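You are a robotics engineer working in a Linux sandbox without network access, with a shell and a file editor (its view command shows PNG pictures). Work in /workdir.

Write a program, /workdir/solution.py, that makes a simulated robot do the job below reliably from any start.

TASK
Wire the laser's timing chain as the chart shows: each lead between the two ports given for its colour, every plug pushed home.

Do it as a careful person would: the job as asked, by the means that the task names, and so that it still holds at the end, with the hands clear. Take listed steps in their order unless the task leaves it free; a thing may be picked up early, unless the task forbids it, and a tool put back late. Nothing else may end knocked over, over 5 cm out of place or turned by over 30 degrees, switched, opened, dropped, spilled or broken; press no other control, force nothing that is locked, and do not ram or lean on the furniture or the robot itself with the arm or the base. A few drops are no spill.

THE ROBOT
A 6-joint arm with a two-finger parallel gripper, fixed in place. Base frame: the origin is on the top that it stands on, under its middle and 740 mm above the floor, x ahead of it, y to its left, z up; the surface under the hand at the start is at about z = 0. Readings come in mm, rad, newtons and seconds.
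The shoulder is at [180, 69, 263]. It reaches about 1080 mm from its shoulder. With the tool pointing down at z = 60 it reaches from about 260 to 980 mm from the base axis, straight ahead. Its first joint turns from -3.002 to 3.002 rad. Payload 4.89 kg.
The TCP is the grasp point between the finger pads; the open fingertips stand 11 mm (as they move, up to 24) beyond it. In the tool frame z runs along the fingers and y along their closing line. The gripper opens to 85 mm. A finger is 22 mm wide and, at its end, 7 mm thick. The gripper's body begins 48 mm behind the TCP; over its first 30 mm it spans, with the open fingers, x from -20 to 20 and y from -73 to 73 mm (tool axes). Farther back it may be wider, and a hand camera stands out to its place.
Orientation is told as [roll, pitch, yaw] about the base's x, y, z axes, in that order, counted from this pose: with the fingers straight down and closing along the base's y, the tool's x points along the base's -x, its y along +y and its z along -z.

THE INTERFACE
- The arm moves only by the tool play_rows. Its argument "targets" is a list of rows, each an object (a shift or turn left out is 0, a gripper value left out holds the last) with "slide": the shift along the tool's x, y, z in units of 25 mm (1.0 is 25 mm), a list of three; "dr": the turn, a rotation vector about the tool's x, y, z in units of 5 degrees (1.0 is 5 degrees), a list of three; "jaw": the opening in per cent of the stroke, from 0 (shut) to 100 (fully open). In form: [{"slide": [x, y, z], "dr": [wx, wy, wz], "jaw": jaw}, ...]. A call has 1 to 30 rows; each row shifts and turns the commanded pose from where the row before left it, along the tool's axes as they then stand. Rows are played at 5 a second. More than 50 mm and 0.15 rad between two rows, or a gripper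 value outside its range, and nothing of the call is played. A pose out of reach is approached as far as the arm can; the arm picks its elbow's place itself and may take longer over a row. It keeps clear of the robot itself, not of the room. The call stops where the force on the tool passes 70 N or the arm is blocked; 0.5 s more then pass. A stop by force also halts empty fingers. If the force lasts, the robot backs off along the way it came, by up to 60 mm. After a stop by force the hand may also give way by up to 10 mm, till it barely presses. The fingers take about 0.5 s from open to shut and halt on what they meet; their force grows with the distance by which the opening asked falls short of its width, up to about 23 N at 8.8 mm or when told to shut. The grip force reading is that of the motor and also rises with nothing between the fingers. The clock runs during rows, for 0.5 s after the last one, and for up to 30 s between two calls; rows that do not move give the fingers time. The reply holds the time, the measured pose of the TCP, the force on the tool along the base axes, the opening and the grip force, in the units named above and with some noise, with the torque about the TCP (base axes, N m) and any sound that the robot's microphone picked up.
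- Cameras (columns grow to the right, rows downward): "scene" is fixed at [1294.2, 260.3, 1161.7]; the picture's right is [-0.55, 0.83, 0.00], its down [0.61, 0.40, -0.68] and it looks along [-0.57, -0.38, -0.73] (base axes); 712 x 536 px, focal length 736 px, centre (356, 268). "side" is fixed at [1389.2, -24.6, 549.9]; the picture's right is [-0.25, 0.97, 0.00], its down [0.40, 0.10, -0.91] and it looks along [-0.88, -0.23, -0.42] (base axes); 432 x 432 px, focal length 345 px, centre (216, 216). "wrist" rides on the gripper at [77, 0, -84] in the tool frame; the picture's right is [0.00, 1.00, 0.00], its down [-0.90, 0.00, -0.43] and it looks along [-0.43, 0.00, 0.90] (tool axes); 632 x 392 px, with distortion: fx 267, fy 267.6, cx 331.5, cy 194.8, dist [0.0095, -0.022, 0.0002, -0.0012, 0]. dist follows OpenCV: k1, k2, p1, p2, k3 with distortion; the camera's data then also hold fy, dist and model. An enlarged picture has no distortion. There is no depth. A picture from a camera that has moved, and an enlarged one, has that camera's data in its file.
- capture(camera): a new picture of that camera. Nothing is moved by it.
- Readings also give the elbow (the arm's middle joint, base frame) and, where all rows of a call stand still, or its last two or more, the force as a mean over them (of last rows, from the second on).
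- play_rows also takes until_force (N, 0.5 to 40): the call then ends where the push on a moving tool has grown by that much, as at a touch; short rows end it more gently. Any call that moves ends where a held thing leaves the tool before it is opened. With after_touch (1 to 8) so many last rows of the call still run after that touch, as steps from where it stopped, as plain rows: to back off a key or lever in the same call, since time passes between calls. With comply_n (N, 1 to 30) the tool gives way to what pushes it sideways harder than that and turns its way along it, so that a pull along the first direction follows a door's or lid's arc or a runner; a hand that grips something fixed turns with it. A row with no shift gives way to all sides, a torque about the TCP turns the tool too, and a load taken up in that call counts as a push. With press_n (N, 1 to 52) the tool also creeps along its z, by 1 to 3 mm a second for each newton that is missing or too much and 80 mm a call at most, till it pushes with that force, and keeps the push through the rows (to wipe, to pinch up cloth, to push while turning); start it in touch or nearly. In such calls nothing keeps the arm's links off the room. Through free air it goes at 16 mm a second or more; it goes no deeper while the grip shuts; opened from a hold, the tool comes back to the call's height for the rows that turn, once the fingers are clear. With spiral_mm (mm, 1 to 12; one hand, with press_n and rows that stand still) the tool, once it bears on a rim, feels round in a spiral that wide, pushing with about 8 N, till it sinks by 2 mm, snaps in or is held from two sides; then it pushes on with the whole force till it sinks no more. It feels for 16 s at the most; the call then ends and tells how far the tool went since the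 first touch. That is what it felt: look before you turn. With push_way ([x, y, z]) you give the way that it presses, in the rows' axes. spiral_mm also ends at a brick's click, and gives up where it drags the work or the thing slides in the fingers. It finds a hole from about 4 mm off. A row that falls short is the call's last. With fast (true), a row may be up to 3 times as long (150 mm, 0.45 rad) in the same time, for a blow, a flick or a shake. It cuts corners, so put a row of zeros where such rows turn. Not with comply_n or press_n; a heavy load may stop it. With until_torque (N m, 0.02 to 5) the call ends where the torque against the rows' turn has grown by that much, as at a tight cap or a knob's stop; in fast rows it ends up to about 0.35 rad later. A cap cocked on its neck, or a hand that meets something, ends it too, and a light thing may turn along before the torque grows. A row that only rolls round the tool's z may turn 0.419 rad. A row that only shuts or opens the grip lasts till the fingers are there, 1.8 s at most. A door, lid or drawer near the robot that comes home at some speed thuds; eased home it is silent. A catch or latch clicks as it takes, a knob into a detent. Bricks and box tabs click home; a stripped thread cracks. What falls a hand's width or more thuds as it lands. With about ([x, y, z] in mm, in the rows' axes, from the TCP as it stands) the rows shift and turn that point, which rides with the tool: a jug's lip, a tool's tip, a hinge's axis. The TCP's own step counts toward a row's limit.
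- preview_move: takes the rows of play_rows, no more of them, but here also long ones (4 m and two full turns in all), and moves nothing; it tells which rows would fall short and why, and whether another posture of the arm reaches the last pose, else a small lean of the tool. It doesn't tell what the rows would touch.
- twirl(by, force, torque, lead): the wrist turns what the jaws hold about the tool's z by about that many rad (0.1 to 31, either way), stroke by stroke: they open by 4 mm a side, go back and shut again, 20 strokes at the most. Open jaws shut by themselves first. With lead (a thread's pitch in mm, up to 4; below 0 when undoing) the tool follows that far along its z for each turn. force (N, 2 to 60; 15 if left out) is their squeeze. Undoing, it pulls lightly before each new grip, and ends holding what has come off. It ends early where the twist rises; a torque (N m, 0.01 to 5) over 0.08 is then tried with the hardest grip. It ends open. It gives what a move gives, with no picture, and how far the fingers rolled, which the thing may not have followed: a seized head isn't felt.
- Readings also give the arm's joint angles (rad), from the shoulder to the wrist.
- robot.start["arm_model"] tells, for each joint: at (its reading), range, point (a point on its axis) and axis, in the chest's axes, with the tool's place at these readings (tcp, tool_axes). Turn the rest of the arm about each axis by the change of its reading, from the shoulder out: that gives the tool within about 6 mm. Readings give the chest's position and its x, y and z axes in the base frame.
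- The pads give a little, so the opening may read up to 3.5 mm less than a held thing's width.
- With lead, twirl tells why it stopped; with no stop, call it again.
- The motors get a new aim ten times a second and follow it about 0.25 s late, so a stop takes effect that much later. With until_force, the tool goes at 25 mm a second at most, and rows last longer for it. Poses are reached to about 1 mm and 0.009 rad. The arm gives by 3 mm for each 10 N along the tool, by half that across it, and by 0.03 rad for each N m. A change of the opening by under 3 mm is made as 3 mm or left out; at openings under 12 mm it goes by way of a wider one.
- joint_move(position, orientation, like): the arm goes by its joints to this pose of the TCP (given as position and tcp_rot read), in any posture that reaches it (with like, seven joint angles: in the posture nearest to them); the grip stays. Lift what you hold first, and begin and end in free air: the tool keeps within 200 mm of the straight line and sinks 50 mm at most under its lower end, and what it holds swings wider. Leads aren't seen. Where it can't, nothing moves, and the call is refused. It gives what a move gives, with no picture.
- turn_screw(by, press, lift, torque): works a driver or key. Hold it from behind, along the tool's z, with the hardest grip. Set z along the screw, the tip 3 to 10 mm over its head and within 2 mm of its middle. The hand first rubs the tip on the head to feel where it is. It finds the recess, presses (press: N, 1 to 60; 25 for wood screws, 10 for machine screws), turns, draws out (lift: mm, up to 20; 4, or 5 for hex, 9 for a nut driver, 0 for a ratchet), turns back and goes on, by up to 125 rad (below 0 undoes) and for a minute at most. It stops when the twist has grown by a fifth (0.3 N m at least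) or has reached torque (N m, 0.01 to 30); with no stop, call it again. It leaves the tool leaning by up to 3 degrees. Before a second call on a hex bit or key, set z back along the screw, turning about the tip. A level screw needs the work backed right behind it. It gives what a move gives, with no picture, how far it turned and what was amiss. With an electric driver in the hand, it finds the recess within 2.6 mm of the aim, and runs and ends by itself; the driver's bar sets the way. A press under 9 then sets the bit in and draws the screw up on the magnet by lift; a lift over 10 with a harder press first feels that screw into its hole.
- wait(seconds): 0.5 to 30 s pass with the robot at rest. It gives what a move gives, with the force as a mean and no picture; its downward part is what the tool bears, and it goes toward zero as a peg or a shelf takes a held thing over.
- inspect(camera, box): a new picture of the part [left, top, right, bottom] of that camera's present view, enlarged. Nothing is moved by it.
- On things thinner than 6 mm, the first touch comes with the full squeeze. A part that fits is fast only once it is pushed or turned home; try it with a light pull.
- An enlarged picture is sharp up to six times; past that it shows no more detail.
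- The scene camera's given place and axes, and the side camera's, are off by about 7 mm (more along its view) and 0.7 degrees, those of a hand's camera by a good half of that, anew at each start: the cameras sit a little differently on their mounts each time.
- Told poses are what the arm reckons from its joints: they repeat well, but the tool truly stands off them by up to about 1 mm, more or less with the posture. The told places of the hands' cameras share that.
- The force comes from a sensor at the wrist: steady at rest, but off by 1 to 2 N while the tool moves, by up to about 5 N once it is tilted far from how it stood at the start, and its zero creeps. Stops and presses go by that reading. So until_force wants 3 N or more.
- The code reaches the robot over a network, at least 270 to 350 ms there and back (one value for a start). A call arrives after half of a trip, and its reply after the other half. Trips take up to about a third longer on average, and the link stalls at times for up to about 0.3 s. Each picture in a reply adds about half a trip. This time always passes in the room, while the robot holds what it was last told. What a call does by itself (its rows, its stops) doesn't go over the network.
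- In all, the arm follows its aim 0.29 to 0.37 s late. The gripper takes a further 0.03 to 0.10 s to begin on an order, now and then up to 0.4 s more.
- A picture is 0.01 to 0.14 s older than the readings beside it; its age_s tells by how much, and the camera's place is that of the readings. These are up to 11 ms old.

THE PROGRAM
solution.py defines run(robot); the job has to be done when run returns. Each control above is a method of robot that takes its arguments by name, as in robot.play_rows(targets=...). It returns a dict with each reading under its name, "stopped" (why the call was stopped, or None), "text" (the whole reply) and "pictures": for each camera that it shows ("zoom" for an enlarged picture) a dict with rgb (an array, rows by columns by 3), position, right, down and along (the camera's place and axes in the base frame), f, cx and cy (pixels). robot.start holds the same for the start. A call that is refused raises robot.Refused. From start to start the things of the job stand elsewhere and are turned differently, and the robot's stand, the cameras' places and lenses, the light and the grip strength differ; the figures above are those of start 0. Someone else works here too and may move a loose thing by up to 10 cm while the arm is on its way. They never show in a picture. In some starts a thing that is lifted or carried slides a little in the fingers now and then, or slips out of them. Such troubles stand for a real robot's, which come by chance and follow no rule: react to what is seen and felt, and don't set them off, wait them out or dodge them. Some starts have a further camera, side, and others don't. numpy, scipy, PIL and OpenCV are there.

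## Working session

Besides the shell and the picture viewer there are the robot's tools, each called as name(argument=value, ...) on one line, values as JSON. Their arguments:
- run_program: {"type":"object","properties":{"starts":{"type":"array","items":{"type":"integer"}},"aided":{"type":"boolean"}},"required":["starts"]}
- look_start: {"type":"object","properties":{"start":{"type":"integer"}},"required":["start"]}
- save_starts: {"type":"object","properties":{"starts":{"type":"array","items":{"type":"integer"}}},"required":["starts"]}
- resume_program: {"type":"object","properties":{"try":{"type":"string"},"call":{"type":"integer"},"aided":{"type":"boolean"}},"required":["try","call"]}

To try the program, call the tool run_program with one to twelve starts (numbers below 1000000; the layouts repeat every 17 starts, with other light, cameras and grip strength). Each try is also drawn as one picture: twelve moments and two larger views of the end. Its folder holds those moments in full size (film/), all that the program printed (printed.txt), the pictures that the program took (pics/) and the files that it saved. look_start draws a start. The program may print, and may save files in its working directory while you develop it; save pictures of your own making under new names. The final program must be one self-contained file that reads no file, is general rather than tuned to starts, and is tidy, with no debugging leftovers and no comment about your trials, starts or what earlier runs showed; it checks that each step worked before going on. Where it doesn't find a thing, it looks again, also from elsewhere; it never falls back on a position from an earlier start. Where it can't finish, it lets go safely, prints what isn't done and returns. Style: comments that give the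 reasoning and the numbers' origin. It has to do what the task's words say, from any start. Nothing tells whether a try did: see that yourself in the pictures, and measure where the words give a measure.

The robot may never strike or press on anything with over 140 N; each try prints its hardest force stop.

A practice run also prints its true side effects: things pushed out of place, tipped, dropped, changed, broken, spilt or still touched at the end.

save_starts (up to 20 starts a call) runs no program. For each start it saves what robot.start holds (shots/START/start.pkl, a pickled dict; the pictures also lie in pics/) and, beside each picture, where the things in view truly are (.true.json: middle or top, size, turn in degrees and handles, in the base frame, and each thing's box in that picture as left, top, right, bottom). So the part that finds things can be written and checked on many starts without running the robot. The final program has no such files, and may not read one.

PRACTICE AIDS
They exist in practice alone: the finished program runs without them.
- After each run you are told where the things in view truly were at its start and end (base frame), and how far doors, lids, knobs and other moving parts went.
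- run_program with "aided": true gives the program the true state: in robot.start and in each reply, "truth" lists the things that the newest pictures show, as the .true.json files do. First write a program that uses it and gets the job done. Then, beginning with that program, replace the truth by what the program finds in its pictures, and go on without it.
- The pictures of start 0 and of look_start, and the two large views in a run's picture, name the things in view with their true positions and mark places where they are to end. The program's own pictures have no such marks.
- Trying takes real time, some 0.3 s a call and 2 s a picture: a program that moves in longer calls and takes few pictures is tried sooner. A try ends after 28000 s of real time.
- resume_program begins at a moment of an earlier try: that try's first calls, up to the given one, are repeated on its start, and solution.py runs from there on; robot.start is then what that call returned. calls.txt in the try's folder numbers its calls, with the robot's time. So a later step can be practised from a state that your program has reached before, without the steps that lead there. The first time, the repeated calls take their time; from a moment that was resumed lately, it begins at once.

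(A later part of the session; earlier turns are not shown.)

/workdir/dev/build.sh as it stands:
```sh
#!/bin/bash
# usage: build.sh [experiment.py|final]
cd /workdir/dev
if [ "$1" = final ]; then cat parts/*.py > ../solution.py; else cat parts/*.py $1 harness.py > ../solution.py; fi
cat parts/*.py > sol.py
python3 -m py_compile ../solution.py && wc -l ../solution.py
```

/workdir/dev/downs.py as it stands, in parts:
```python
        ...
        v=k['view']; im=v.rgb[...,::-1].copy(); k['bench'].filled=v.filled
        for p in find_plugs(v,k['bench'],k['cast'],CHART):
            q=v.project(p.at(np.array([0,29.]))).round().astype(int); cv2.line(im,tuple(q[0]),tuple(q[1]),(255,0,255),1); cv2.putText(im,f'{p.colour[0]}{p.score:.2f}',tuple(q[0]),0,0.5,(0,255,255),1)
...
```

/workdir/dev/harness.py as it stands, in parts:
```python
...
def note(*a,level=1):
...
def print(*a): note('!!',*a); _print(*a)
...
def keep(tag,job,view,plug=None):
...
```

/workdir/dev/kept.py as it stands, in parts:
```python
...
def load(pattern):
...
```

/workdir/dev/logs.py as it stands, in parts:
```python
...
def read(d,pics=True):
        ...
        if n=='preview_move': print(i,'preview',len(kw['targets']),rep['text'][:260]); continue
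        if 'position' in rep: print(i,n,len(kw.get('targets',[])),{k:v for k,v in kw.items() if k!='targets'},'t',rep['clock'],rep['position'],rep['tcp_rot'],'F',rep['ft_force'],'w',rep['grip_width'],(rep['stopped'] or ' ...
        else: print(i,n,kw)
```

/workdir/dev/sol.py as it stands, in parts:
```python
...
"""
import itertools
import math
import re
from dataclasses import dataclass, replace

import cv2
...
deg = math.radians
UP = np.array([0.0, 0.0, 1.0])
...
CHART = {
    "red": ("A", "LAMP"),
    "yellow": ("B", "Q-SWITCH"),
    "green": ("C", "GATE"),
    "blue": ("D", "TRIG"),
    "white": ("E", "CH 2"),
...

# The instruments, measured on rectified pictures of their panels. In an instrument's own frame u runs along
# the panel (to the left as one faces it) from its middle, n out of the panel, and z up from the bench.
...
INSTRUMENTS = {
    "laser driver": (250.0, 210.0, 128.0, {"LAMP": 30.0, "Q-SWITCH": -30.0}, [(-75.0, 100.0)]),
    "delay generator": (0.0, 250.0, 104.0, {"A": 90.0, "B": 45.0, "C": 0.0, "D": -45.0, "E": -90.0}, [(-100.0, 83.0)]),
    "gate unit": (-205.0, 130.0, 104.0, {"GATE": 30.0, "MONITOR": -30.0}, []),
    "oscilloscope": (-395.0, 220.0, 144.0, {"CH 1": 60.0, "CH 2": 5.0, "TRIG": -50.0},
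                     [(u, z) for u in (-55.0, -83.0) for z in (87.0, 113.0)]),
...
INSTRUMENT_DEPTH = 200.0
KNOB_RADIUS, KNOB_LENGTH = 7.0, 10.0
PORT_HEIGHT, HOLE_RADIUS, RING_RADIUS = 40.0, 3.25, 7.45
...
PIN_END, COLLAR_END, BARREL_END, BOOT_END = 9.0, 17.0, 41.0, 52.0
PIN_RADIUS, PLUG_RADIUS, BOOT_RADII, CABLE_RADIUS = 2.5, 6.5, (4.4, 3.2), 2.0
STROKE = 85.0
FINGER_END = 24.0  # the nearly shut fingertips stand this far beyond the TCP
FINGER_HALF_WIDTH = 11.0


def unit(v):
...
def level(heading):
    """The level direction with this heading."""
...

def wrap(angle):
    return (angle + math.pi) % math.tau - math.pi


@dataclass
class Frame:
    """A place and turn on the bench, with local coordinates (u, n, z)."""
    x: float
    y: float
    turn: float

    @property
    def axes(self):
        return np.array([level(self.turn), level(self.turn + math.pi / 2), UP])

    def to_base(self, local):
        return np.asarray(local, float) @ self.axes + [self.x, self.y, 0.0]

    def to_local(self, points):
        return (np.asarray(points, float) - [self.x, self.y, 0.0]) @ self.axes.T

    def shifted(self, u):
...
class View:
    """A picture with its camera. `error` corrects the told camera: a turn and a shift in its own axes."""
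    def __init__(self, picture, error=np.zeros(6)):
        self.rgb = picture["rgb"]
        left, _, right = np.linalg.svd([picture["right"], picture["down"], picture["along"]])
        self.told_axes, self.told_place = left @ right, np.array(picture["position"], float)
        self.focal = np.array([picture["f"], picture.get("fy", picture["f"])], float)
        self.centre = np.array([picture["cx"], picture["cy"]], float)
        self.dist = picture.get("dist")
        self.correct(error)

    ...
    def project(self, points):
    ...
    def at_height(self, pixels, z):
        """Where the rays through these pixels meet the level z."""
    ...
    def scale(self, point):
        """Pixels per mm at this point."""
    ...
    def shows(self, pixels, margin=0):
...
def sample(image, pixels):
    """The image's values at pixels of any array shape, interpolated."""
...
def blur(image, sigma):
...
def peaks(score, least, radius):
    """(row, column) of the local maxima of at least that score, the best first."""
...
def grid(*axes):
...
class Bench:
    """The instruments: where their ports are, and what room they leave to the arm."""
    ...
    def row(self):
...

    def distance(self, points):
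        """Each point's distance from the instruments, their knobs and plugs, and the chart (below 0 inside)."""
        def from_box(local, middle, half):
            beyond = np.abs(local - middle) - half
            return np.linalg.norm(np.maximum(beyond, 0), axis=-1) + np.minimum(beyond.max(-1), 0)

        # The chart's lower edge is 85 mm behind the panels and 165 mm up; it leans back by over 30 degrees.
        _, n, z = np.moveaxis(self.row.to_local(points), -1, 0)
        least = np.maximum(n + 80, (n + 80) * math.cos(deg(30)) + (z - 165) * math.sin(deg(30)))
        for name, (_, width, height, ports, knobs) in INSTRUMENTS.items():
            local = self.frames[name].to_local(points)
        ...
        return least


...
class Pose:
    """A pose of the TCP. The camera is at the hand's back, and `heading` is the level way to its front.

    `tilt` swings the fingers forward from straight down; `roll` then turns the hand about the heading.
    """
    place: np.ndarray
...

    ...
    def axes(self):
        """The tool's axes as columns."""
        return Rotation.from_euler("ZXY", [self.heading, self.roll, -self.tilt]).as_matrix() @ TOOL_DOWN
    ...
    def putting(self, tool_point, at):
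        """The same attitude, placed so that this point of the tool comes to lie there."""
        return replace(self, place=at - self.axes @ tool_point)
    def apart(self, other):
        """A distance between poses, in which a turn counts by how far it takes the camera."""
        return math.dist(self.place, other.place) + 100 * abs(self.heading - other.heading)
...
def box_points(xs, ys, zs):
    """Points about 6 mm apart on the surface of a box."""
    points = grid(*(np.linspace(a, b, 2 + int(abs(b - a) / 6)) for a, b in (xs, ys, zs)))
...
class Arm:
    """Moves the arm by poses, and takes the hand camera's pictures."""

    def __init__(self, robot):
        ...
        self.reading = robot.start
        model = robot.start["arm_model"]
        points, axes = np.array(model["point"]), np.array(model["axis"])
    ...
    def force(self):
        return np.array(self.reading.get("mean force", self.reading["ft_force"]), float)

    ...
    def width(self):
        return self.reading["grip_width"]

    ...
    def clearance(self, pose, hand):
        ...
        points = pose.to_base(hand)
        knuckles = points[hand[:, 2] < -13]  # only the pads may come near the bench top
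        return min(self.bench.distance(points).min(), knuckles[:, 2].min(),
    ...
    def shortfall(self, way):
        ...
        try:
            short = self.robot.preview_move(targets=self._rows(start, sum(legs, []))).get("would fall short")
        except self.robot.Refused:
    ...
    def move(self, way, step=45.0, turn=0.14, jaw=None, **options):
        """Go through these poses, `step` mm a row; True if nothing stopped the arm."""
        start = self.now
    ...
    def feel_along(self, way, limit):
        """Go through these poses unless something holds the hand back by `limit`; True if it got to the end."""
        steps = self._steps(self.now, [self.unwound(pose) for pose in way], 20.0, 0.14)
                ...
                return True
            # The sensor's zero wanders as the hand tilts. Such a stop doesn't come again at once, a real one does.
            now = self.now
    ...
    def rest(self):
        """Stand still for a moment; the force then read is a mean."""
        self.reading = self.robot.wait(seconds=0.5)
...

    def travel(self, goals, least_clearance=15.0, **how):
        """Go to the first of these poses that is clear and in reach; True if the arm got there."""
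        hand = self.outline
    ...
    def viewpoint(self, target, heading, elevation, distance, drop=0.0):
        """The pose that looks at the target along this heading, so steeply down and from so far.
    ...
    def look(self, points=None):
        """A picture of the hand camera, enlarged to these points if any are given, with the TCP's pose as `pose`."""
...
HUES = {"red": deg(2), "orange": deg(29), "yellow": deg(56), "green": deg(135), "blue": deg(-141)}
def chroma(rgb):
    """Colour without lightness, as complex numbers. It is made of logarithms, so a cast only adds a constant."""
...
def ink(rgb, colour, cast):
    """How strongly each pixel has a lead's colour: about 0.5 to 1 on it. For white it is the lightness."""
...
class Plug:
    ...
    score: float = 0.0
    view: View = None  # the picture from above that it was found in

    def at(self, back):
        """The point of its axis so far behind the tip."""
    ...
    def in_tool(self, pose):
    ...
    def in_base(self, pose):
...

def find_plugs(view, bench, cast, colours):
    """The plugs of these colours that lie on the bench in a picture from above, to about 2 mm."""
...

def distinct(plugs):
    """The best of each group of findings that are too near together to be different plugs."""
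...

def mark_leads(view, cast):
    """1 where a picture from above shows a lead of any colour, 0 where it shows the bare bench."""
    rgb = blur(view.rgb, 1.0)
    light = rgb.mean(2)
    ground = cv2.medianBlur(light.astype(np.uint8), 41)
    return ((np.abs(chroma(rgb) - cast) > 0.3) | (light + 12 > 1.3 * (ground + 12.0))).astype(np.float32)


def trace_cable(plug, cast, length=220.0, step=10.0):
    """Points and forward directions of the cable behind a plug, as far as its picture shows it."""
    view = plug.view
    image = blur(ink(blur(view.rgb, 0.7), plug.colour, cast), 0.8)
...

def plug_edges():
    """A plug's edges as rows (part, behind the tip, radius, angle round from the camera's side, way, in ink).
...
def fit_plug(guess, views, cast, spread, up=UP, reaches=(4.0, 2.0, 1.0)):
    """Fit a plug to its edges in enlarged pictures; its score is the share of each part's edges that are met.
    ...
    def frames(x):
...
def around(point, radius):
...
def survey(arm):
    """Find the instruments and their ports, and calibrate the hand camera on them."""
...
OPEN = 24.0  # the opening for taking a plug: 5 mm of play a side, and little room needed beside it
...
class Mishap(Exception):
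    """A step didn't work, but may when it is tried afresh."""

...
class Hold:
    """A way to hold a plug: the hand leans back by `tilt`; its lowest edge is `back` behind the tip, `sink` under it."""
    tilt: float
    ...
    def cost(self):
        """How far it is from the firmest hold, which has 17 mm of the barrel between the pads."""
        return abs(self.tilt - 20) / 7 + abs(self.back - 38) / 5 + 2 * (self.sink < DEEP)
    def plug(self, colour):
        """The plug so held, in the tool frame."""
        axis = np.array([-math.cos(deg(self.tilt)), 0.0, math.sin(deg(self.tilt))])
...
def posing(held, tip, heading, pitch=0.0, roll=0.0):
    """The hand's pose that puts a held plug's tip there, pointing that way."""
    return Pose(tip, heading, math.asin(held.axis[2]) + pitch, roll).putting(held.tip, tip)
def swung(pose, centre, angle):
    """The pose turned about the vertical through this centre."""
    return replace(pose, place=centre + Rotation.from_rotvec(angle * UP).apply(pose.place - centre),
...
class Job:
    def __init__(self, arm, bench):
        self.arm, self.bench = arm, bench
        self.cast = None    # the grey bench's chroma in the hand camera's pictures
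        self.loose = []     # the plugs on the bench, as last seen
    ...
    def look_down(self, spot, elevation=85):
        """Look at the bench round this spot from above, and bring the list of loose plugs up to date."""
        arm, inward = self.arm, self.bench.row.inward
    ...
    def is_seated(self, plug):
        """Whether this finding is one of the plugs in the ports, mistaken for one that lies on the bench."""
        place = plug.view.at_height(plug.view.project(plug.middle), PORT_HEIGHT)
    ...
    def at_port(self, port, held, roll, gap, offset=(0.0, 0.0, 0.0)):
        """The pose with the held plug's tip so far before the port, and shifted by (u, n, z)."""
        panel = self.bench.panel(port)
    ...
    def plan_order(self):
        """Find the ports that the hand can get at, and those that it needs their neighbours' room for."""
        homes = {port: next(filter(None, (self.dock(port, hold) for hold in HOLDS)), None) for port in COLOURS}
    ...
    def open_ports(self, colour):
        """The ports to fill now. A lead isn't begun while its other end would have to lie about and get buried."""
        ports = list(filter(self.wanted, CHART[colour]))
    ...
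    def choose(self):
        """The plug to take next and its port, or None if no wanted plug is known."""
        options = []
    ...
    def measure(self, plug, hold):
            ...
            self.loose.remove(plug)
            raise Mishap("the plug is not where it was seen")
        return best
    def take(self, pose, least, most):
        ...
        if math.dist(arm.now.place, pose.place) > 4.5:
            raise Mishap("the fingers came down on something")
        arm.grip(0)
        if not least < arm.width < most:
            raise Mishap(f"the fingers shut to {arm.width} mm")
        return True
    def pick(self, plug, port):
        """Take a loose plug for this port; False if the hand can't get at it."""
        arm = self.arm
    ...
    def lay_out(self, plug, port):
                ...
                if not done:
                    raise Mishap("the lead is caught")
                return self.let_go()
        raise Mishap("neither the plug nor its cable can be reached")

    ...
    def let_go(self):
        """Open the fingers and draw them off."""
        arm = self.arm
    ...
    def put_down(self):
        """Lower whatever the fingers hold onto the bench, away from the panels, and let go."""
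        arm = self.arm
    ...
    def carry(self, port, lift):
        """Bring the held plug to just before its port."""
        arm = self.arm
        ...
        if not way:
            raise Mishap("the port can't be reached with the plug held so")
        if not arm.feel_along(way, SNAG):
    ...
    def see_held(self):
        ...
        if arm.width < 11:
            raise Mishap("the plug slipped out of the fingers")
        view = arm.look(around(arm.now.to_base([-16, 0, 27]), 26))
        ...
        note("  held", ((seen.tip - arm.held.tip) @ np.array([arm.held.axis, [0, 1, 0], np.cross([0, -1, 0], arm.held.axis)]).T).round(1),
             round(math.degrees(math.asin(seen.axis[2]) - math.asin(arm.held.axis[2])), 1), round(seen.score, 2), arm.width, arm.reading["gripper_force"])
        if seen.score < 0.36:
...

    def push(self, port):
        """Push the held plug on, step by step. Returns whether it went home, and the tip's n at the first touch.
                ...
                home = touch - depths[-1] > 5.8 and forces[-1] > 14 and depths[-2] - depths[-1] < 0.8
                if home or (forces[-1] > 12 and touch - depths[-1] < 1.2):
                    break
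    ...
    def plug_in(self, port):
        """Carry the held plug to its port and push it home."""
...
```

```bash
cd /workdir/dev; python3 scan7.py 2 TRIG | sed -n '1,10p;21,30p' | cut -c1-150; python3 scan7.py 4 TRIG | sed -n '1,10p;21,30p' | cut -c1-150; python3 scan7.py 7 "CH 2" | sed -n '1,10p' | cut -c1-150
```

```text
back 39
  0 .                    .                    .                    .                    .                    .                    .                   
  3 .                    .                    .                    .                    .                    .                    .                   
  6 .                    .                    .                    .                    .                    .                    .                   
  9 0/25 -+cam_plat      .                    .                    .                    .                    .                    .                   
 12 3/18 -+cam_plat      -1/15 -+cam_plat     .                    .                    .                    .                    .                   
 16 5/10 -+cam_plat      2/7 -+cam_plat       -2/-2 ++cam_plat     -2/-15 ++cam_plat    -2/-20 ++cam_plat    -2/-20 -+cam_plat    .                   
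 20 8/1 -+cam_plat       7/-1 -+cam_plat      5/-9 +-cam_plat      5/-23 ++cam_plat     5/-26 ++cam_plat     4/-26 -+cam_plat     .                   
 27 10/-11 -+cam_plat    10/-14 -+cam_plat    10/-21 +-cam_plat    10/-33 ++cam_plat    10/-37 +-cam_plat    3/-37 +-cam_plat     .                   
 35 11/-48 -+w2_upper    11/-43 -+w2_upper    11/-36 +-cam_plat    11/-45 ++cam_plat    11/-44 +-cam_plat    1/-35 +-cam_plat     .                   
back 50
  0 -2/28 -+ball         .                    .                    .                    .                    .                    .                   
  3 0/33 -+cam_plat      .                    .                    .                    .                    .                    .                   
  6 2/27 -+cam_plat      .                    .                    .                    .                    .                    .                   
  9 5/21 -+cam_plat      -2/17 -+cam_plat     .                    .                    .                    .                    .                   
 12 8/15 -+cam_plat      0/12 -+cam_plat      0/2 ++cam_plat       0/-13 ++cam_plat     0/-23 ++cam_plat     0/-23 ++cam_plat     .                   
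 16 14/8 -+cam_plat      8/5 -+cam_plat       8/-4 +-cam_plat      8/-19 ++cam_plat     8/-31 ++cam_plat     5/-31 ++cam_plat     .                   
 20 19/1 -+cam_plat      17/-1 -+cam_plat     16/-10 +-cam_plat    16/-24 ++cam_plat    16/-36 ++cam_plat    4/-37 -+cam_plat     .                   
 27 21/-21 -+w2_upper    21/-19 -+w2_upper    21/-21 +-cam_plat    21/-33 ++cam_plat    16/-43 ++cam_plat    3/-42 +-cam_plat     .                   
 35 22/-68 +-w1_mast     22/-52 +-w1_mast     22/-36 +-cam_plat    22/-45 +-cam_plat    13/-44 +-cam_plat    1/-35 +-cam_plat     .                   
back 39
  0 .                    .                    .                    .                    .                    .                    .                   
  3 .                    .                    .                    .                    .                    .                    .                   
  6 .                    .                    .                    .                    .                    .                    .                   
  9 0/-36 +-w2_mast      .                    .                    .                    .                    .                    .                   
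 12 3/-42 ++w2_mast      -1/5 -+link_pla      .                    .                    .                    .                    .                   
 16 5/-48 ++w2_mast      2/2 -+link_pla       -2/0 -+cam_plat      -2/1 +-cam_plat      -2/6 -+cam_plat      -2/12 ++w3_f         .                   
 20 8/-53 ++w2_mast      7/-1 -+cam_plat      5/-8 -+cam_plat      5/-8 +-cam_plat      5/-1 -+cam_plat      4/3 ++cam_plat       .                   
 27 10/-48 -+w2_mast     10/-14 -+cam_plat    10/-21 -+cam_plat    10/-23 ++cam_plat    10/-17 ++cam_plat    3/-12 -+cam_plat     .                   
 35 11/-48 -+w2_upper    11/-30 -+cam_plat    11/-36 -+cam_plat    11/-38 ++cam_plat    11/-34 +-cam_plat    1/-30 +-cam_plat     .                   
back 50
  0 -2/-15 +-w2_mast     .                    .                    .                    .                    .                    .                   
  3 0/-26 +-w2_mast      .                    .                    .                    .                    .                    .                   
  6 2/-35 +-w2_mast      .                    .                    .                    .                    .                    .                   
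  9 5/-42 ++w2_mast      -2/1 -+link_pla      .                    .                    .                    .                    .                   
 12 8/-44 ++w2_mast      0/0 -+link_pla       0/5 -+cam_plat       0/4 -+cam_plat       0/8 --cam_plat       0/14 ++cam_plat      .                   
 16 14/-52 ++w2_mast     8/-3 -+link_pla      8/-2 -+cam_plat      8/-5 +-cam_plat      8/0 -+cam_plat       5/5 ++cam_plat       .                   
 20 19/-58 +-w2_mast     17/-6 -+link_pla     16/-10 -+cam_plat    16/-15 +-cam_plat    16/-9 ++cam_plat     4/-4 ++cam_plat      .                   
 27 21/-41 -+w2_mast     21/-14 -+cam_plat    21/-21 -+cam_plat    21/-31 ++cam_plat    16/-25 ++cam_plat    3/-20 -+cam_plat     .                   
 35 22/-65 -+w2_upper    22/-32 -+w2_upper    22/-36 -+cam_plat    22/-45 ++cam_plat    13/-43 ++w1_plate    1/-35 +-cam_plat     .                   
back 39
  0 .                    .                    .                    .                    .                    .                    .                   
  3 -1/-6 +-link_pla     .                    .                    .                    .                    .                    .                   
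  6 1/-9 +-link_pla      .                    .                    .                    .                    .                    .                   
  9 3/-12 +-link_pla     .                    .                    .                    .                    .                    .                   
 12 6/-18 +-w2_upper     -1/-7 +-link_pla     .                    .                    .                    .                    .                   
 16 8/-37 +-w2_upper     2/-10 +-link_pla     -2/-5 +-link_pla     -2/3 ++link_pla      -2/11 ++link_pla     -2/17 ++fing_pla     .                   
 20 9/-58 +-w2_upper     7/-11 +-link_pla     5/-7 +-link_pla      5/1 ++link_pla       5/10 ++link_pla      4/15 ++link_f        .                   
 27 10/-106 +-w2_upper   10/-25 +-w2_upper    10/-9 +-link_pla     10/0 ++f_col         10/8 ++link_pla      3/15 --fing_pla      .                   
 35 11/-130 ++w2_upper   11/-52 +-w2_upper    11/-12 +-link_pla    11/-4 +-link_pla     11/4 -+link_pla      1/13 --fing_pla      .                   
```

```bash
cd /workdir/dev; mkdir -p old && cp -r parts old/parts_v2 && python3 - <<'EOF'
import re
p='parts/10_head.py'; s=open(p).read()
s=s.replace("import itertools\nimport math\nimport re\nfrom dataclasses import dataclass, replace\n","import itertools\nimport math\nfrom dataclasses import dataclass, replace\nfrom functools import cache, cached_property\n")
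s=s.replace('''def wrap(angle):
    return (angle + math.pi) % math.tau - math.pi
''','''def wrap(angle):
    return (angle + math.pi) % math.tau - math.pi


def dot(a, b):
    return np.einsum("...i,...i", a, b)


def from_box(points, middle, half):
    """Each point's distance from a box (below 0 inside)."""
    x, y, z = np.moveaxis(np.abs(points - middle) - half, -1, 0)
    deepest = np.maximum(np.maximum(x, y), z)
    return np.where(deepest < 0, deepest, np.sqrt(np.maximum(x, 0) ** 2 + np.maximum(y, 0) ** 2 + np.maximum(z, 0) ** 2))


def from_line(points, start, end):
    """Each point's distance from the line between two points."""
    points, line = points - start, np.subtract(end, start)
    return np.linalg.norm(points - np.clip(dot(points, line) / dot(line, line), 0, 1)[..., None] * line, axis=-1)
''')
open(p,'w').write(s)
p='parts/30_ports.py'; s=open(p).read()
a=s.index("    def distance(self, points):")
s=s[:a]+'''    def distance(self, points, enough=200.0):
        """Each point's distance from the instruments, their knobs and plugs, and the chart, or `enough` if more."""
        shape, points = np.shape(points)[:-1], np.reshape(points, (-1, 3))
        # The chart's lower edge is 85 mm behind the panels and 165 mm up; it leans back by over 30 degrees.
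        _, n, z = self.row.to_local(points).T
        least = np.minimum(np.maximum(n + 80, (n + 80) * math.cos(deg(30)) + (z - 165) * math.sin(deg(30))), enough)
        for name, (_, width, height, ports, knobs) in INSTRUMENTS.items():
            boxes = [([0, -INSTRUMENT_DEPTH / 2, 0], [width / 2, INSTRUMENT_DEPTH / 2, height])]
            boxes += [([u, 0, z], [KNOB_RADIUS, KNOB_LENGTH, KNOB_RADIUS]) for u, z in knobs]
            boxes += [([ports[port], 0, PORT_HEIGHT], [PLUG_RADIUS, BOOT_END - PIN_END, PLUG_RADIUS])
                      for port in self.filled & ports.keys()]
            local = self.frames[name].to_local(points)
            near = (np.abs(local[:, 0]) < width / 2 + enough) & (local[:, 1] < BOOT_END + enough) & (z < height + enough)
            for box in boxes if near.any() else ():
                least[near] = np.minimum(least[near], from_box(local[near], *box))
        return least.reshape(shape)

'''
open(p,'w').write(s)
EOF
cat > parts/40_arm.py <<'EOF'

# ------------------------------------------------------------------------------------------------ the arm

TOOL_DOWN = np.diag([-1.0, 1.0, -1.0])
UPPER_ARM, FOREARM = 425.0, 392.0  # as the arm's model tells them, like the wrist's offsets in `Links`

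# The robot stops its parts short of one another. The least distances that it allows between their centre lines were
# fitted to previews of moves, to about 3 mm: from the upper arm, the forearm, the column, the mast and the foot plate.
KEPT_APART = {
    "forearm": (None, None, 148, 80, 63),
    "first wrist": (None, None, 120, 100, 75),
    "second wrist": (144, None, None, 100, None),
    "hand": (120, 107, 110, 90, 57),
    "knuckles": (70, 69, 80, 60, 30),
    "camera": (70, 40, 80, 60, 31),
    "fingers": (None, None, None, None, 12),
}
MAST = np.array([-98.0, -168.0, 0.0])
PLATE = ([0.0, -37.5, 78.0], [141.0, 167.5, 18.0])  # its middle and half its size
# Shifts and turns that are tried on a pose to get it clear of something; none is downward, where the leads lie.
NUDGES = np.random.default_rng(0).normal(size=(60, 6)) * [30, 30, 25, 0.25, 0.15, 0.1]
NUDGES[:, 2] = np.abs(NUDGES[:, 2])


@dataclass(frozen=True)
class Pose:
    """A pose of the TCP. The camera is at the hand's back, and `heading` is the level way to its front.

    `tilt` swings the fingers forward from straight down; `roll` then turns the hand about the heading.
    """
    place: np.ndarray
    heading: float
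    tilt: float = 0.0
    roll: float = 0.0

    @staticmethod
    def of(place, axes):
        heading, roll, pitch = Rotation.from_matrix(axes @ TOOL_DOWN).as_euler("ZXY")
        return Pose(np.array(place, float), heading, -pitch, roll)

    @cached_property
    def axes(self):
        """The tool's axes as columns."""
        return tool_axes([self])[0]

    def to_base(self, tool_points):
        return self.place + np.asarray(tool_points) @ self.axes.T

    def to_tool(self, points):
        return (np.asarray(points) - self.place) @ self.axes

    def moved(self, shift, heading=0.0, tilt=0.0, roll=0.0):
        return Pose(self.place + shift, self.heading + heading, self.tilt + tilt, self.roll + roll)

    def putting(self, tool_point, at):
        """The same attitude, placed so that this point of the tool comes to lie there."""
        return replace(self, place=at - self.axes @ tool_point)

    def turn_to(self, other):
        return math.hypot(other.heading - self.heading, other.tilt - self.tilt) + abs(other.roll - self.roll)

    def apart(self, other):
        """A distance between poses, in which a turn counts by how far it takes the camera."""
        return math.dist(self.place, other.place) + 100 * self.turn_to(other)

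    def toward(self, other, share):
        return self.moved((other.place - self.place) * share, (other.heading - self.heading) * share,
                          (other.tilt - self.tilt) * share, (other.roll - self.roll) * share)


def tool_axes(poses):
    return Rotation.from_euler("ZXY", [(pose.heading, pose.roll, -pose.tilt) for pose in poses]).as_matrix() @ TOOL_DOWN


def steps_along(start, way, step, turn):
    """Poses along the way, at most so far and so much turned from one another."""
    steps = []
    for a, b in zip([start] + way, way):
        count = max(1, math.ceil(math.dist(a.place, b.place) / step), math.ceil(a.turn_to(b) / turn))
        steps += [a.toward(b, (i + 1) / count) for i in range(count)]
    return steps


def rows_for(start, steps):
    return [{"slide": (a.to_tool(b.place) / 25).tolist(),
             "dr": (Rotation.from_matrix(a.axes.T @ b.axes).as_rotvec() / deg(5)).tolist()}
            for a, b in zip([start] + steps, steps)]


def box_points(xs, ys, zs):
    """Points about 6 mm apart on the surface of a box."""
    points = grid(*(np.linspace(a, b, 2 + int(abs(b - a) / 6)) for a, b in (xs, ys, zs)))
    return points[((points == points.min(0)) | (points == points.max(0))).any(1)]


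@cache
def hand_points(opening):
    """The hand's outline in the tool frame, for openings up to 45 mm, measured on pictures from its sides."""
    y = opening / 2
    finger = np.concatenate([
        box_points((-11, 11), (y, y + FINGER_THICKNESS), (-13, FINGER_END)),  # pad
        box_points((-7, 7), (y + FINGER_THICKNESS, y + 13), (-13, 17)),       # its back
        box_points((-15, 15), (y, y + 18), (-38, -13)),                       # lower knuckle
        box_points((-20, 20), (0, y + 14), (-88, -38)),                       # inner link
        box_points((-14, 14), (y + 18, y + 35), (-45, -19)),                  # outer link, in two steps
        box_points((-14, 14), (y + 18, 62 + y / 3), (-80, -42)),
    ])
    angle, z = grid(np.linspace(0, math.tau, 32), np.linspace(-200, -100, 11)).T
    return np.concatenate([finger, finger * [1, -1, 1],
                           np.column_stack([40 * np.cos(angle), 40 * np.sin(angle), z]),  # body
                           box_points((-53.5, -32), (-18, 18), (-123, -83)),              # box at the front
                           box_points((64, 98), (-15, 15), (-118, -82))])                 # camera


class Links:
    """Where the arm's joints are, with the elbow up, in each of these poses."""

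    def __init__(self, arm, poses):
        self.places, self.axes = np.array([pose.place for pose in poses]), tool_axes(poses)
        along, closing = self.axes[..., 2], self.axes[..., 1]
        self.wrist = self.places - along * arm.tool_length  # where the last two axes cross
        x, y, _ = (self.wrist - arm.pivot).T
        self.swing = np.arctan2(y, x) - np.arcsin(np.minimum(134 / np.maximum(np.hypot(x, y), 1), 1))
        self.side = np.column_stack([-np.sin(self.swing), np.cos(self.swing), 0 * x])  # the shoulder's axis
        inward = unit(np.cross(self.side, along))
        zero = np.cross(along, inward)
        self.twist = np.arctan2(dot(np.cross(zero, closing), along), dot(zero, closing))  # the last joint's angle
        self.fifth = self.wrist + 100 * inward
        self.fourth = self.fifth - 127 * self.side
        self.shoulder = arm.pivot + 7 * self.side
        self.span = np.linalg.norm(self.fourth - self.shoulder, axis=1)
        lift = np.arccos(np.clip((UPPER_ARM ** 2 + self.span ** 2 - FOREARM ** 2) / (2 * UPPER_ARM * self.span), -1, 1))
        out = unit(self.fourth - self.shoulder)
        self.elbow = self.shoulder + UPPER_ARM * (np.cos(lift) * out.T + np.sin(lift) * np.cross(out, self.side).T).T

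    def to_base(self, tool_points):
        """An array of poses by points by coordinates."""
        return self.places[:, None] + np.asarray(tool_points, float) @ self.axes.transpose(0, 2, 1)


def between(start, end, count):
    return np.linspace(start, end, count, axis=1)


class Arm:
    """Moves the arm by poses, and takes the hand camera's pictures."""

    def __init__(self, robot):
        self.robot = robot
        self.reading = robot.start
        model = robot.start["arm_model"]
        points, axes = np.array(model["point"]), np.array(model["axis"])
        self.pivot = points[0] + robot.start["chest position"]
        self.tool_length = math.dist(points[5] + axes[5] * ((points[6] - points[5]) @ axes[5]), model["tcp"])
        self.twist_limit = model["range"][6][1] - deg(2)
        self.wide = View(robot.start["pictures"]["wrist"])
        self.camera_place = self.now.to_tool(self.wide.told_place)
        self.camera_axes = self.wide.told_axes @ self.now.axes
        self.camera_error = np.zeros(6)
        self.bench = None
        self.held = None  # the plug between the fingers, in the tool frame

    @property
    def now(self):
        axes = Rotation.from_euler("xyz", self.reading["tcp_rot"]).as_matrix() @ TOOL_DOWN
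        return self.unwound([Pose.of(self.reading["position"], axes)])[0]

    @property
    def force(self):
        return np.array(self.reading.get("mean force", self.reading["ft_force"]), float)

    @property
    def width(self):
        return self.reading["grip_width"]

    def unwound(self, poses):
        """The poses with their headings counted so that going evenly between them keeps the last joint in range."""
        links = Links(self, poses)
        return [replace(pose, heading=heading + wrap(pose.heading - heading))
                for pose, heading in zip(poses, links.swing - links.twist)]

    # ---- what is in the way

    def clearance(self, poses, opening=OPEN, enough=20.0):
        """How far the hand, its plug and the wrist stay from everything but loose leads, in each pose."""
        links, hand = Links(self, poses), hand_points(round(opening))
        if self.held is not None:
            hand = np.concatenate([hand, self.held.at(np.array([0.0, BOOT_END]))])
        points = links.to_base(hand)
        # The wrist's housings, as balls of 55 mm radius.
        balls = np.concatenate([between(links.wrist, links.fifth, 3), between(links.fifth, links.fourth - 13 * links.side, 3)], 1)
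        return np.min([self.bench.distance(points, enough).min(1),
                       points[:, hand[:, 2] < -13, 2].min(1),  # only the pads may come near the bench top
                       np.minimum(self.bench.distance(balls, enough + 55), balls[..., 2]).min(1) - 55], 0)

    def leeway(self, poses):
        """How far the arm stays from where it would meet itself or a joint's end, in each pose."""
        links = Links(self, poses)
        elbow, fourth = links.elbow - 21 * links.side, links.fourth - 21 * links.side
        parts = {"forearm": between(elbow, fourth, 12),
                 "first wrist": between(links.fourth - 10 * links.side, links.fifth - 5 * links.side, 5),
                 "second wrist": between(links.fifth + 0.09 * (links.wrist - links.fifth), links.wrist, 4),
                 "hand": links.to_base(grid([0], [0], np.linspace(-20, 137, 5) - self.tool_length)),
                 "knuckles": links.to_base(grid([0], [-46, 0, 46], [-46, -86])),
                 "camera": links.to_base([[77, 0, -100]]),
                 "fingers": links.to_base(grid([0], [-20, 20], [10]))}
        bodies = [(from_line, (links.shoulder + 130 * links.side)[:, None], (links.elbow + 130 * links.side)[:, None]),
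                  (from_line, elbow[:, None], fourth[:, None]),
                  (from_line, self.pivot * [1, 1, 0], self.pivot - 12 * UP),
                  (from_line, MAST, MAST + 1500 * UP),
                  (from_box, *PLATE)]
        gaps = [distance(parts[name], *body).min(1) - least for name, leasts in KEPT_APART.items()
                for (distance, *body), least in zip(bodies, leasts) if least]
        return np.min(gaps + [UPPER_ARM + FOREARM - 15 - links.span, 150 * (self.twist_limit - np.abs(links.twist))], 0)

    def is_clear(self, poses, clearance, leeway=0.0, opening=OPEN):
        return self.leeway(poses).min() >= leeway and self.clearance(poses, opening, clearance + 1).min() >= clearance

    def reaches(self, way):
        """Whether the arm can follow this way. Where that is a near thing, the robot is asked."""
        start, way = self.now, self.unwound(way)
        if self.leeway(steps_along(start, way, 15.0, 0.1)).min() > 12:
            return True
        for coarse in (1, 1.5, 2.5, 5, 10):  # a preview takes 30 rows at most
            steps = steps_along(start, way, 40 * coarse, 0.2 * coarse)
            if len(steps) <= 30:
                break
        try:
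            return not self.robot.preview_move(targets=rows_for(start, steps)).get("would fall short")
        except self.robot.Refused:
            return False

    def route(self, start, goal, caution=5.0):
        """A way between two poses that keeps 12 mm off things and `caution` off the arm's limits; or None."""
        start, goal = self.unwound([start, goal])
        opening = min(max(self.width, OPEN), 45)

        def room(poses):
            return np.minimum(self.clearance(poses, opening), self.leeway(poses) + 12 - caution)

        # Either end may be in a tight place; from there the margin has to grow by and by.
        ends = list(zip((start, goal), room([start, goal]) - 1.5))

        def spare(poses):
            return room(poses) - [min(12, *(at_end + 0.05 * pose.apart(end) for end, at_end in ends)) for pose in poses]

        def mend(a, b, depth):
            """Go straight, or else round the worst place of the straight way."""
            steps = steps_along(a, [b], 12.0, 0.08)
            spares = spare(steps)
            if spares.min() >= 0:
                return [b]
            for spread in (0.5, 1.2, 3)[:3 * depth]:
                trials = self.unwound([steps[spares.argmin()].moved(nudge[:3], *nudge[3:]) for nudge in spread * NUDGES])
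                trials = list(itertools.compress(trials, spare(trials) >= 5 * spread))
                via = min(trials, key=lambda pose: a.apart(pose) + pose.apart(b), default=None)
                first = via and mend(a, via, depth - 1)
                second = first and mend(via, b, depth - 1)
                if second:
                    return first + second
            return None

        return mend(start, goal, 3)

    def way_to(self, goal, via=(), then=()):
        """A way by the poses `via` to the goal, from where the arm can go on by `then`; or None."""
        via = list(via)
        for caution in (5.0, 12.0):
            way = self.route(via[-1] if via else self.now, goal, caution)
            if not way:
                break
            if self.reaches(via + way + list(then)):
                return via + way
        return None

    # ---- moving

    def _play(self, steps, jaw=None, **options):
        start = self.now
        while steps:
            part, steps = steps[:30], steps[30:]
            rows = rows_for(start, part)
            if jaw is not None:
                rows[0]["jaw"] = 100 * jaw / STROKE
            self.reading = self.robot.play_rows(targets=rows, **options)
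            if self.reading["stopped"] or "short" in self.reading["text"]:
                return False
            start = part[-1]
        return True

    def move(self, way, step=45.0, **options):
        """Go through these poses, `step` mm a row; True if nothing stopped the arm."""
        # The arm lags by 0.3 s and would cut the corners, so it stands still for a row at each.
        way = [pose for pose in self.unwound(way) for _ in range(2)][:-1]
        return self._play(steps_along(self.now, way, step, 0.14), **options)

    def feel_along(self, way, limit):
        """Go through these poses unless something holds the hand back by `limit`; True if it got to the end."""
        steps = steps_along(self.now, self.unwound(way), 20.0, 0.14)
        while True:
            start, width = self.now, self.width
            if self._play(steps, until_force=limit):
                return True
            # The sensor's zero wanders as the hand tilts. Such a stop doesn't come again at once, a real one does.
            now = self.now
            if not self.reading["stopped"] or start.apart(now) < 12 or self.width < width - 2:
                return False
            nearest = int(np.argmin([now.apart(pose) for pose in steps]))
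            steps = steps_along(now, steps[min(nearest + 1, len(steps) - 1):], 25.0, 0.145)

    def grip(self, opening):
        self.reading = self.robot.play_rows(targets=[{"jaw": 100 * opening / STROKE}])

    def rest(self):
        """Stand still for a moment; the force then read is a mean."""
        self.reading = self.robot.wait(seconds=0.5)

    def travel(self, goals, clearance=15.0, **how):
        """Go to the first of these poses that is clear and in reach; True if the arm got there."""
        for goal in goals:
            way = self.way_to(goal) if self.is_clear([goal], clearance, 3) else None
            if way:
                return self.move(way, **how)
        return False

    # ---- looking

EOF
sed -n '/    def viewpoint/,$p' old/parts_v2/40_arm.py >> parts/40_arm.py
python3 - <<'EOF'
p='/workdir/dev/parts/10_head.py'; s=open(p).read()
s=s.replace("FINGER_HALF_WIDTH = 11.0\n","FINGER_HALF_WIDTH, FINGER_THICKNESS = 11.0, 6.5\nOPEN = 19.0  # the opening for taking a plug: 3 mm of play a side, and little room needed beside it\n")
open(p,'w').write(s)
p='/workdir/dev/parts/60_survey.py'; s=open(p).read()
s=s.replace("least_clearance=","clearance=")
open(p,'w').write(s)
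EOF
cat parts/[1-6]*.py > sol.py; cat > t14.py <<'EOF'
from sol import *
import pickle,time,logs
np.set_printoptions(precision=1,suppress=True,linewidth=200)
class R: start=logs.read('021_start5')[0][2]
arm=Arm(R); arm.bench=Bench(Frame(545,-405,0))
out,reached=pickle.load(open('prev.pkl','rb'))
poses=[Pose.of(o['p'],o['R']) for o in out]; bad=np.array([o['bad'] for o in out])
t=time.time(); c=arm.leeway(poses); print(time.time()-t)
print('bad but >0,3,8,12',[(bad&(c>t)).sum() for t in(0,3,8,12)],'ok but <0,-3,-8',[(~bad&(c<t)).sum() for t in(0,-3,-8)])
t=time.time(); arm.clearance(poses[20000:20100]); print('100 clear',time.time()-t)
t=time.time(); [arm.is_clear(poses[20000+i:20004+i],4) for i in range(100)]; print('100 is_clear',time.time()-t)
for a,b in [(Pose(np.array([466,5,82.]),0.567,0.365),Pose(np.array([155,-315,85.]),deg(-90),deg(20))),(Pose(np.array([357,-120,82.]),0.66,0.367),Pose(np.array([155,-315,85.]),deg(-90),deg(20),deg(-10))),(Pose(np.array([413,-125,82.]),-0.07,0.367),Pose(np.array([100,-335,85.]),deg(-90),deg(20),deg(-20)))]:
    t=time.time(); w=arm.route(a,b); print(round(time.time()-t,2),arm.leeway([a,b]),w and [(p.place,np.degrees([p.heading,p.tilt,p.roll])) for p in w])
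EOF
python3 t14.py
```

```text
0.5011463165283203
bad but >0,3,8,12 [np.int64(379), np.int64(74), np.int64(28), np.int64(15)] ok but <0,-3,-8 [np.int64(278), np.int64(90), np.int64(6)]
100 clear 0.033538818359375
100 is_clear 0.23499560356140137
0.1 [ 57.6 -27.9] [(array([ 360.5, -110.6,  101.8]), array([-28. ,  12. ,  -0.2])), (array([ 258.9, -206.4,  105.9]), array([-48.6,   7. ,  -3.3])), (array([ 192.8, -282.7,   93.7]), array([-71.1,  13.9,  -2.6])), (array([ 155., -315.,   85.]), array([-90.,  20.,   0.]))]
0.24 [15.1 -8.9] [(array([ 328.4, -177.9,  104. ]), array([10.5, 15.1,  2.7])), (array([ 238. , -317.3,  149. ]), array([-83.2,   2.1,   5.5])), (array([ 155., -315.,   85.]), array([-90.,  20., -10.]))]
0.14 [14.5  1.9] [(array([ 382.6, -141.3,   93.1]), array([-36. ,  16. ,  -5.5])), (array([ 342.6, -173.3,   98.9]), array([-40.3,  13.7,  -5.4])), (array([ 292.6, -216.5,  102.4]), array([-44.2,   9.8, -10.3])), (array([ 227.9, -254.3,  105.7]), array([-56.6,   7.1, -13.9])), (array([ 173.4, -299.5,   99.8]), array([-77.3,  14.4, -18. ])), (array([ 145.8, -321.5,   96.6]), array([-87.2,  17.9, -20. ])), (array([ 100., -335.,   85.]), array([-90.,  20., -20.]))]
```

```bash
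cd /workdir/dev; python3 - <<'EOF'
p='parts/50_plugs.py'; s=open(p).read()

a=s.index("def find_plugs"); b=s.index("def distinct")
s=s[:a]+'''def find_plugs(view, bench, cast):
    """The plugs that lie on the bench in a picture from above, to about 2 mm."""
    height, width = view.rgb.shape[:2]
    spots = view.at_height(grid(np.linspace(0, width, 9), np.linspace(0, height, 9)), PLUG_RADIUS)
    spots = bench.row.to_local(spots[np.linalg.norm(spots - view.place, axis=1) < 2.2 * view.place[2]])
    us, ns = (np.arange(low, high, 1.5) for low, high in zip(spots.min(0)[:2], spots.max(0)[:2]))
    places = bench.row.to_base(grid(us, ns, [PLUG_RADIUS])).reshape(len(us), len(ns), 3)
    pixels = view.project(places)
    rgb = sample(blur(view.rgb, max(0.5, 0.5 * view.scale(places.mean((0, 1))))), pixels)
    images = {}
    for colour in CHART:
        image = ink(rgb, colour, cast)
        if colour == "white":
            ground = cv2.medianBlur(rgb.mean(2).astype(np.uint8), 25)
            image = np.maximum(image - np.log(ground + np.float32(12)), 0)
        image[~view.shows(pixels, 2)] = 0
        strength = cv2.dilate(blur(image, 1.3), np.ones((9, 9), np.uint8))
        images[colour] = np.minimum(image / np.maximum(strength, 0.2 if colour == "white" else 0.4), 1)
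    # Where another lead shows, this one may lie under it.
    hidden = 0.6 * np.minimum(sum(images.values()), 1)
    # A plug from above, as points (behind the barrel's middle, aside) that have its colour or haven't.
    along = np.linspace(-10, 10, 7)
    parts = [grid(along, [-4.5, 4.5]), grid(np.linspace(14, 35, 8), [-1, 1]),  # barrel, boot and cable
             grid(along, [-9.5, 9.5]), grid([18, 22, 26], [-6.5, 6.5]),        # beside them
             grid([-33, -36, -39], [-1, 1]), grid([-15, -18], [-5, 5])]        # before the pin, collar
    weights = np.concatenate([np.full(len(part), weight / len(part))
                              for part, weight in zip(parts, (0.75, 0.25, -0.4, -0.3, -0.15, -0.2))])
    back, aside = np.concatenate(parts).T / 1.5
    found = []
    for colour, image in images.items():
        layers = np.dstack([np.maximum(image, hidden), image])
        # A barrel is the only part of a lead that is wide enough to stay strong under this blur.
        for cell in peaks(blur(image, 2.7), 0.5, 4)[:12]:
            if bench.distance(places[tuple(cell)]) < 3:
                continue
            best = np.array([*cell, 0.0])
            for trials in (grid(np.arange(-6, 7, 1.5), np.arange(-6, 7, 1.5), np.radians(np.arange(0, 360, 12))),
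                           grid(np.arange(-1.5, 1.6, 0.5), np.arange(-1.5, 1.6, 0.5), np.radians(np.arange(-9, 10, 3)))):
                row, column, turn = (best + trials).T[..., None]
                values = sample(layers, np.stack([column - back * np.sin(turn) + aside * np.cos(turn),
                                                  row - back * np.cos(turn) - aside * np.sin(turn)], -1))
                score = np.where(weights > 0, values[..., 0], values[..., 1]) @ weights
                best = best + trials[score.argmax()]
            axis = level(bench.row.turn + best[2])
            middle = bench.row.to_base([us[0] + 1.5 * best[0], ns[0] + 1.5 * best[1], PLUG_RADIUS])
            plug = Plug(colour, middle + axis * (COLLAR_END + BARREL_END) / 2, axis, float(score.max()), view)
            if plug.score > 0.6 and view.shows(view.project(plug.at([0, BOOT_END])), 4).all():
                found.append(plug)
    return distinct(found)


'''+s[b:]

a=s.index("def mark_leads"); b=s.index("def trace_cable")
s=s[:a]+'''def mark_leads(view, cast):
    """Two layers for a picture from above: 1 where it shows a lead, and 1 where that is as thick as a plug."""
    rgb = blur(view.rgb, 1.0)
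    light = rgb.mean(2)
    ground = cv2.medianBlur(light.astype(np.uint8), 41)
    leads = ((np.abs(chroma(rgb) - cast) > 0.3) | (light + 12 > 1.3 * (ground + 12.0))).astype(np.float32)
    size = 2 * round(4 * view.focal[0] / view.place[2]) + 1  # 8 mm on the bench
    return np.dstack([leads, cv2.morphologyEx(leads, cv2.MORPH_OPEN, cv2.getStructuringElement(cv2.MORPH_ELLIPSE, (size, size)))])


'''+s[b:]

a=s.index("def plug_edges")
s=s[:a]+'''def lying_across(view, colour, line, cast):
    """The colours of the leads that hide a part of this line of a lead in a picture from above."""
    points = np.concatenate([np.linspace(a, b, 10, endpoint=False) for a, b in zip(line, line[1:])])
    pixels = view.project(points)
    rgb = sample(blur(view.rgb, 0.7), pixels)
    inks = {other: ink(rgb, other, cast) for other in HUES}
    inks["white"] = 0.45 * sample(view.leads, pixels)[:, 0] - np.abs(chroma(rgb) - cast) + 0.15
    shown = np.where(np.max(list(inks.values()), 0) > 0.4, np.argmax(list(inks.values()), 0), -1)
    return {other for index, other in enumerate(inks) if other != colour and (shown == index).sum() >= 3}


'''+s[a:]
open(p,'w').write(s)
EOF
cat > parts/70_job.py <<'EOF'

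# ------------------------------------------------------------------------------------------------ the job

CORNER = np.array([FINGER_HALF_WIDTH, 0.0, FINGER_END])  # the fingers' lowest edge while the hand leans back
DEEP = PLUG_RADIUS - 1.0                        # that edge goes so far below a plug's axis: to 1 mm over the bench,
SHALLOW = PLUG_RADIUS - 2 * CABLE_RADIUS - 0.1  # or just over the cables that lie on it
LEG = 280.0  # a lead at rest is a hairpin, with its bend so far behind the tips
SNAG = 6.0   # a seated plug comes out at 8.5 N, so no lead is pulled harder than this
MOST_TRIES = 12  # failures allowed for each lead
COLOURS = {port: colour for colour, ports in CHART.items() for port in ports}
# Places (u, n) before the row to look down on when a plug is missing, the likeliest first, and how steeply.
LOOKOUTS = [(-130, 130, 85), (70, 130, 85), (70, 300, 85), (-130, 300, 85), (-130, 450, 85), (120, 450, 85), (270, 150, 85),
            (-330, 130, 85), (-300, 380, 85), (300, 320, 85), (-60, 40, 60), (200, 50, 60), (-280, 50, 60),
            (-200, 180, 62), (20, 200, 62)]


class Mishap(Exception):
    """A step didn't work, but may when it is tried afresh."""


@dataclass(frozen=True)
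class Hold:
    """A way to hold a plug: the hand leans back by `tilt`; its lowest edge is `back` behind the tip, `sink` under it."""
    tilt: float
    back: float
    sink: float

    @property
    def cost(self):
        """How far it is from the firmest hold, which has 17 mm of the barrel between the pads."""
        return abs(self.tilt - 20) / 7 + abs(self.back - 38) / 5 + 2 * (self.sink < DEEP)

    def plug(self, colour):
        """The plug so held, in the tool frame."""
        axis = np.array([-math.cos(deg(self.tilt)), 0.0, math.sin(deg(self.tilt))])
        return Plug(colour, CORNER + self.sink * np.cross([0, -1, 0], axis) + self.back * axis, axis)


HOLDS = sorted([Hold(tilt, back, DEEP) for tilt in (20, 16, 14, 12, 8) for back in (38, 44, 50)]
               + [Hold(tilt, back, DEEP) for tilt in (27, 35) for back in (32, 38)]
               + [Hold(tilt, back, SHALLOW) for tilt in (12, 8) for back in (39, 44)], key=lambda hold: hold.cost)
# Ways to take a plug: (cost, hold, yaw, roll). The shutting fingers turn a plug by a few degrees, which helps at the last
# joint's end. In a shallow hold the hand can also lean away from a panel, till the lower finger meets the bench.
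GRASPS = sorted(((hold.cost + abs(yaw) / 6 + abs(roll) / 10, hold, yaw, roll) for hold in HOLDS for yaw in (0, 7, -7, 14, -14)
                 for roll in ((0,) if hold.sink == DEEP else (0, 9, -9, 17, -17))), key=lambda grasp: grasp[0])
# Ways in to a port: (cost, the gap before it at which the way ends, where (u, n, z) it comes from). Where the robot's own
# foot leaves little room, the hand rolls aside and comes in along the panel.
ENTRIES = ((0, 16, (0, 50, 25)), (1, 8, (0, 8, 55)), (1.5, 8, (90, 15, 25)), (3, 3, (90, 10, 15)), (3, 3, (70, 3, 35)))
ROLLS = (0, -10, 10, -20, 20, -25, -30, -35, -40, -50, -55, -60, -65)


def posing(held, tip, heading, pitch=0.0, roll=0.0):
    """The hand's pose that puts a held plug's tip there, pointing that way."""
    return Pose(tip, heading, math.asin(held.axis[2]) + pitch, roll).putting(held.tip, tip)


def swung(pose, centre, angle):
    """The pose turned about the vertical through this centre."""
    return replace(pose, place=centre + Rotation.from_rotvec(angle * UP).apply(pose.place - centre),
                   heading=pose.heading + angle)


def opening_for(radius, skew):
    """The opening that clears something round by 3 mm a side when the fingers stand so many degrees askew to it."""
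    return max(2 * radius / math.cos(deg(skew)) + 2 * FINGER_HALF_WIDTH * math.tan(deg(abs(skew))) + 6, 15.0)


class Job:
    def __init__(self, arm, bench):
        self.arm, self.bench = arm, bench
        self.cast = None  # the grey bench's chroma in the hand camera's pictures
        self.loose = []   # the plugs on the bench, as last seen
        self.views = []   # the pictures from above, the newest first
        self.recent = []  # those taken since a lead was last touched
        self.spots = []   # and the places that they were meant to show
        self.docking = {}  # what `docking_cost` has worked out
        self.waits = {}   # port: the ports that its plug would shut off
        self.failures = dict.fromkeys(CHART, 0)
        self.awkward = []  # the plugs that couldn't be taken as they lay
        self.missed = []   # the poses in which the fingers didn't get what they came for

    # ---- finding plugs

    def look_down(self, spot, elevation=85):
        """Look at the bench round this spot from above, and bring the list of loose plugs up to date."""
        arm = self.arm
        self.spots.append(spot)
        sides = sorted(itertools.product((0, 30, -30, 60, -60, 90, -90), (0, 5, -8, -16, -25), (320, 370)),
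                       key=lambda side: abs(side[0]) / 30 + abs(side[1]) / 4 + side[2] / 50)
        if not arm.travel(arm.viewpoint(spot * [1, 1, 0], self.bench.row.inward - deg(aside), deg(elevation + steeper),
                                        distance, deg(16)) for aside, steeper, distance in sides):
            return
        # This part of the picture is free of the fingers.
        view = View(arm.robot.inspect(camera="wrist", box=[150, 0, 512, 225])["pictures"]["zoom"], arm.camera_error)
        if self.cast is None:
            tints = chroma(view.rgb)
            self.cast = np.median(tints.real) + 1j * np.median(tints.imag)
        view.leads = mark_leads(view, self.cast)
        self.views.insert(0, view)
        self.recent.append(view)
        keep("down", self, view)
        found = [plug for plug in find_plugs(view, self.bench, self.cast) if plug.score > 0.7 and not self.is_seated(plug)]
        for plug in found:
            plug.cable = trace_cable(plug, self.cast)
            line = [plug.at(BARREL_END), plug.at(BOOT_END)] + [place for place, _ in plug.cable]
            plug.under = lying_across(view, plug.colour, line, self.cast)
        # An older finding stands unless this picture shows that the plug has moved since.
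        older = [plug for plug in self.loose if all(math.dist(plug.middle, other.middle) > 11 for other in found)
                 and (plug.view in self.recent or not view.shows(view.project(plug.at([-5, 70])), 10).all())]
        plugs = sorted(found + older, key=lambda plug: (plug.view not in self.recent, -plug.score))
        self.loose = [plug for colour, ports in CHART.items()
                      for plug in [plug for plug in plugs if plug.colour == colour][:len(set(ports) - self.bench.filled)]]

    def is_seated(self, plug):
        """Whether this finding is one of the plugs in the ports, mistaken for one that lies on the bench."""
        place = plug.view.at_height(plug.view.project(plug.middle), PORT_HEIGHT)
        return any(math.dist(place, self.seated(port).middle) < 15
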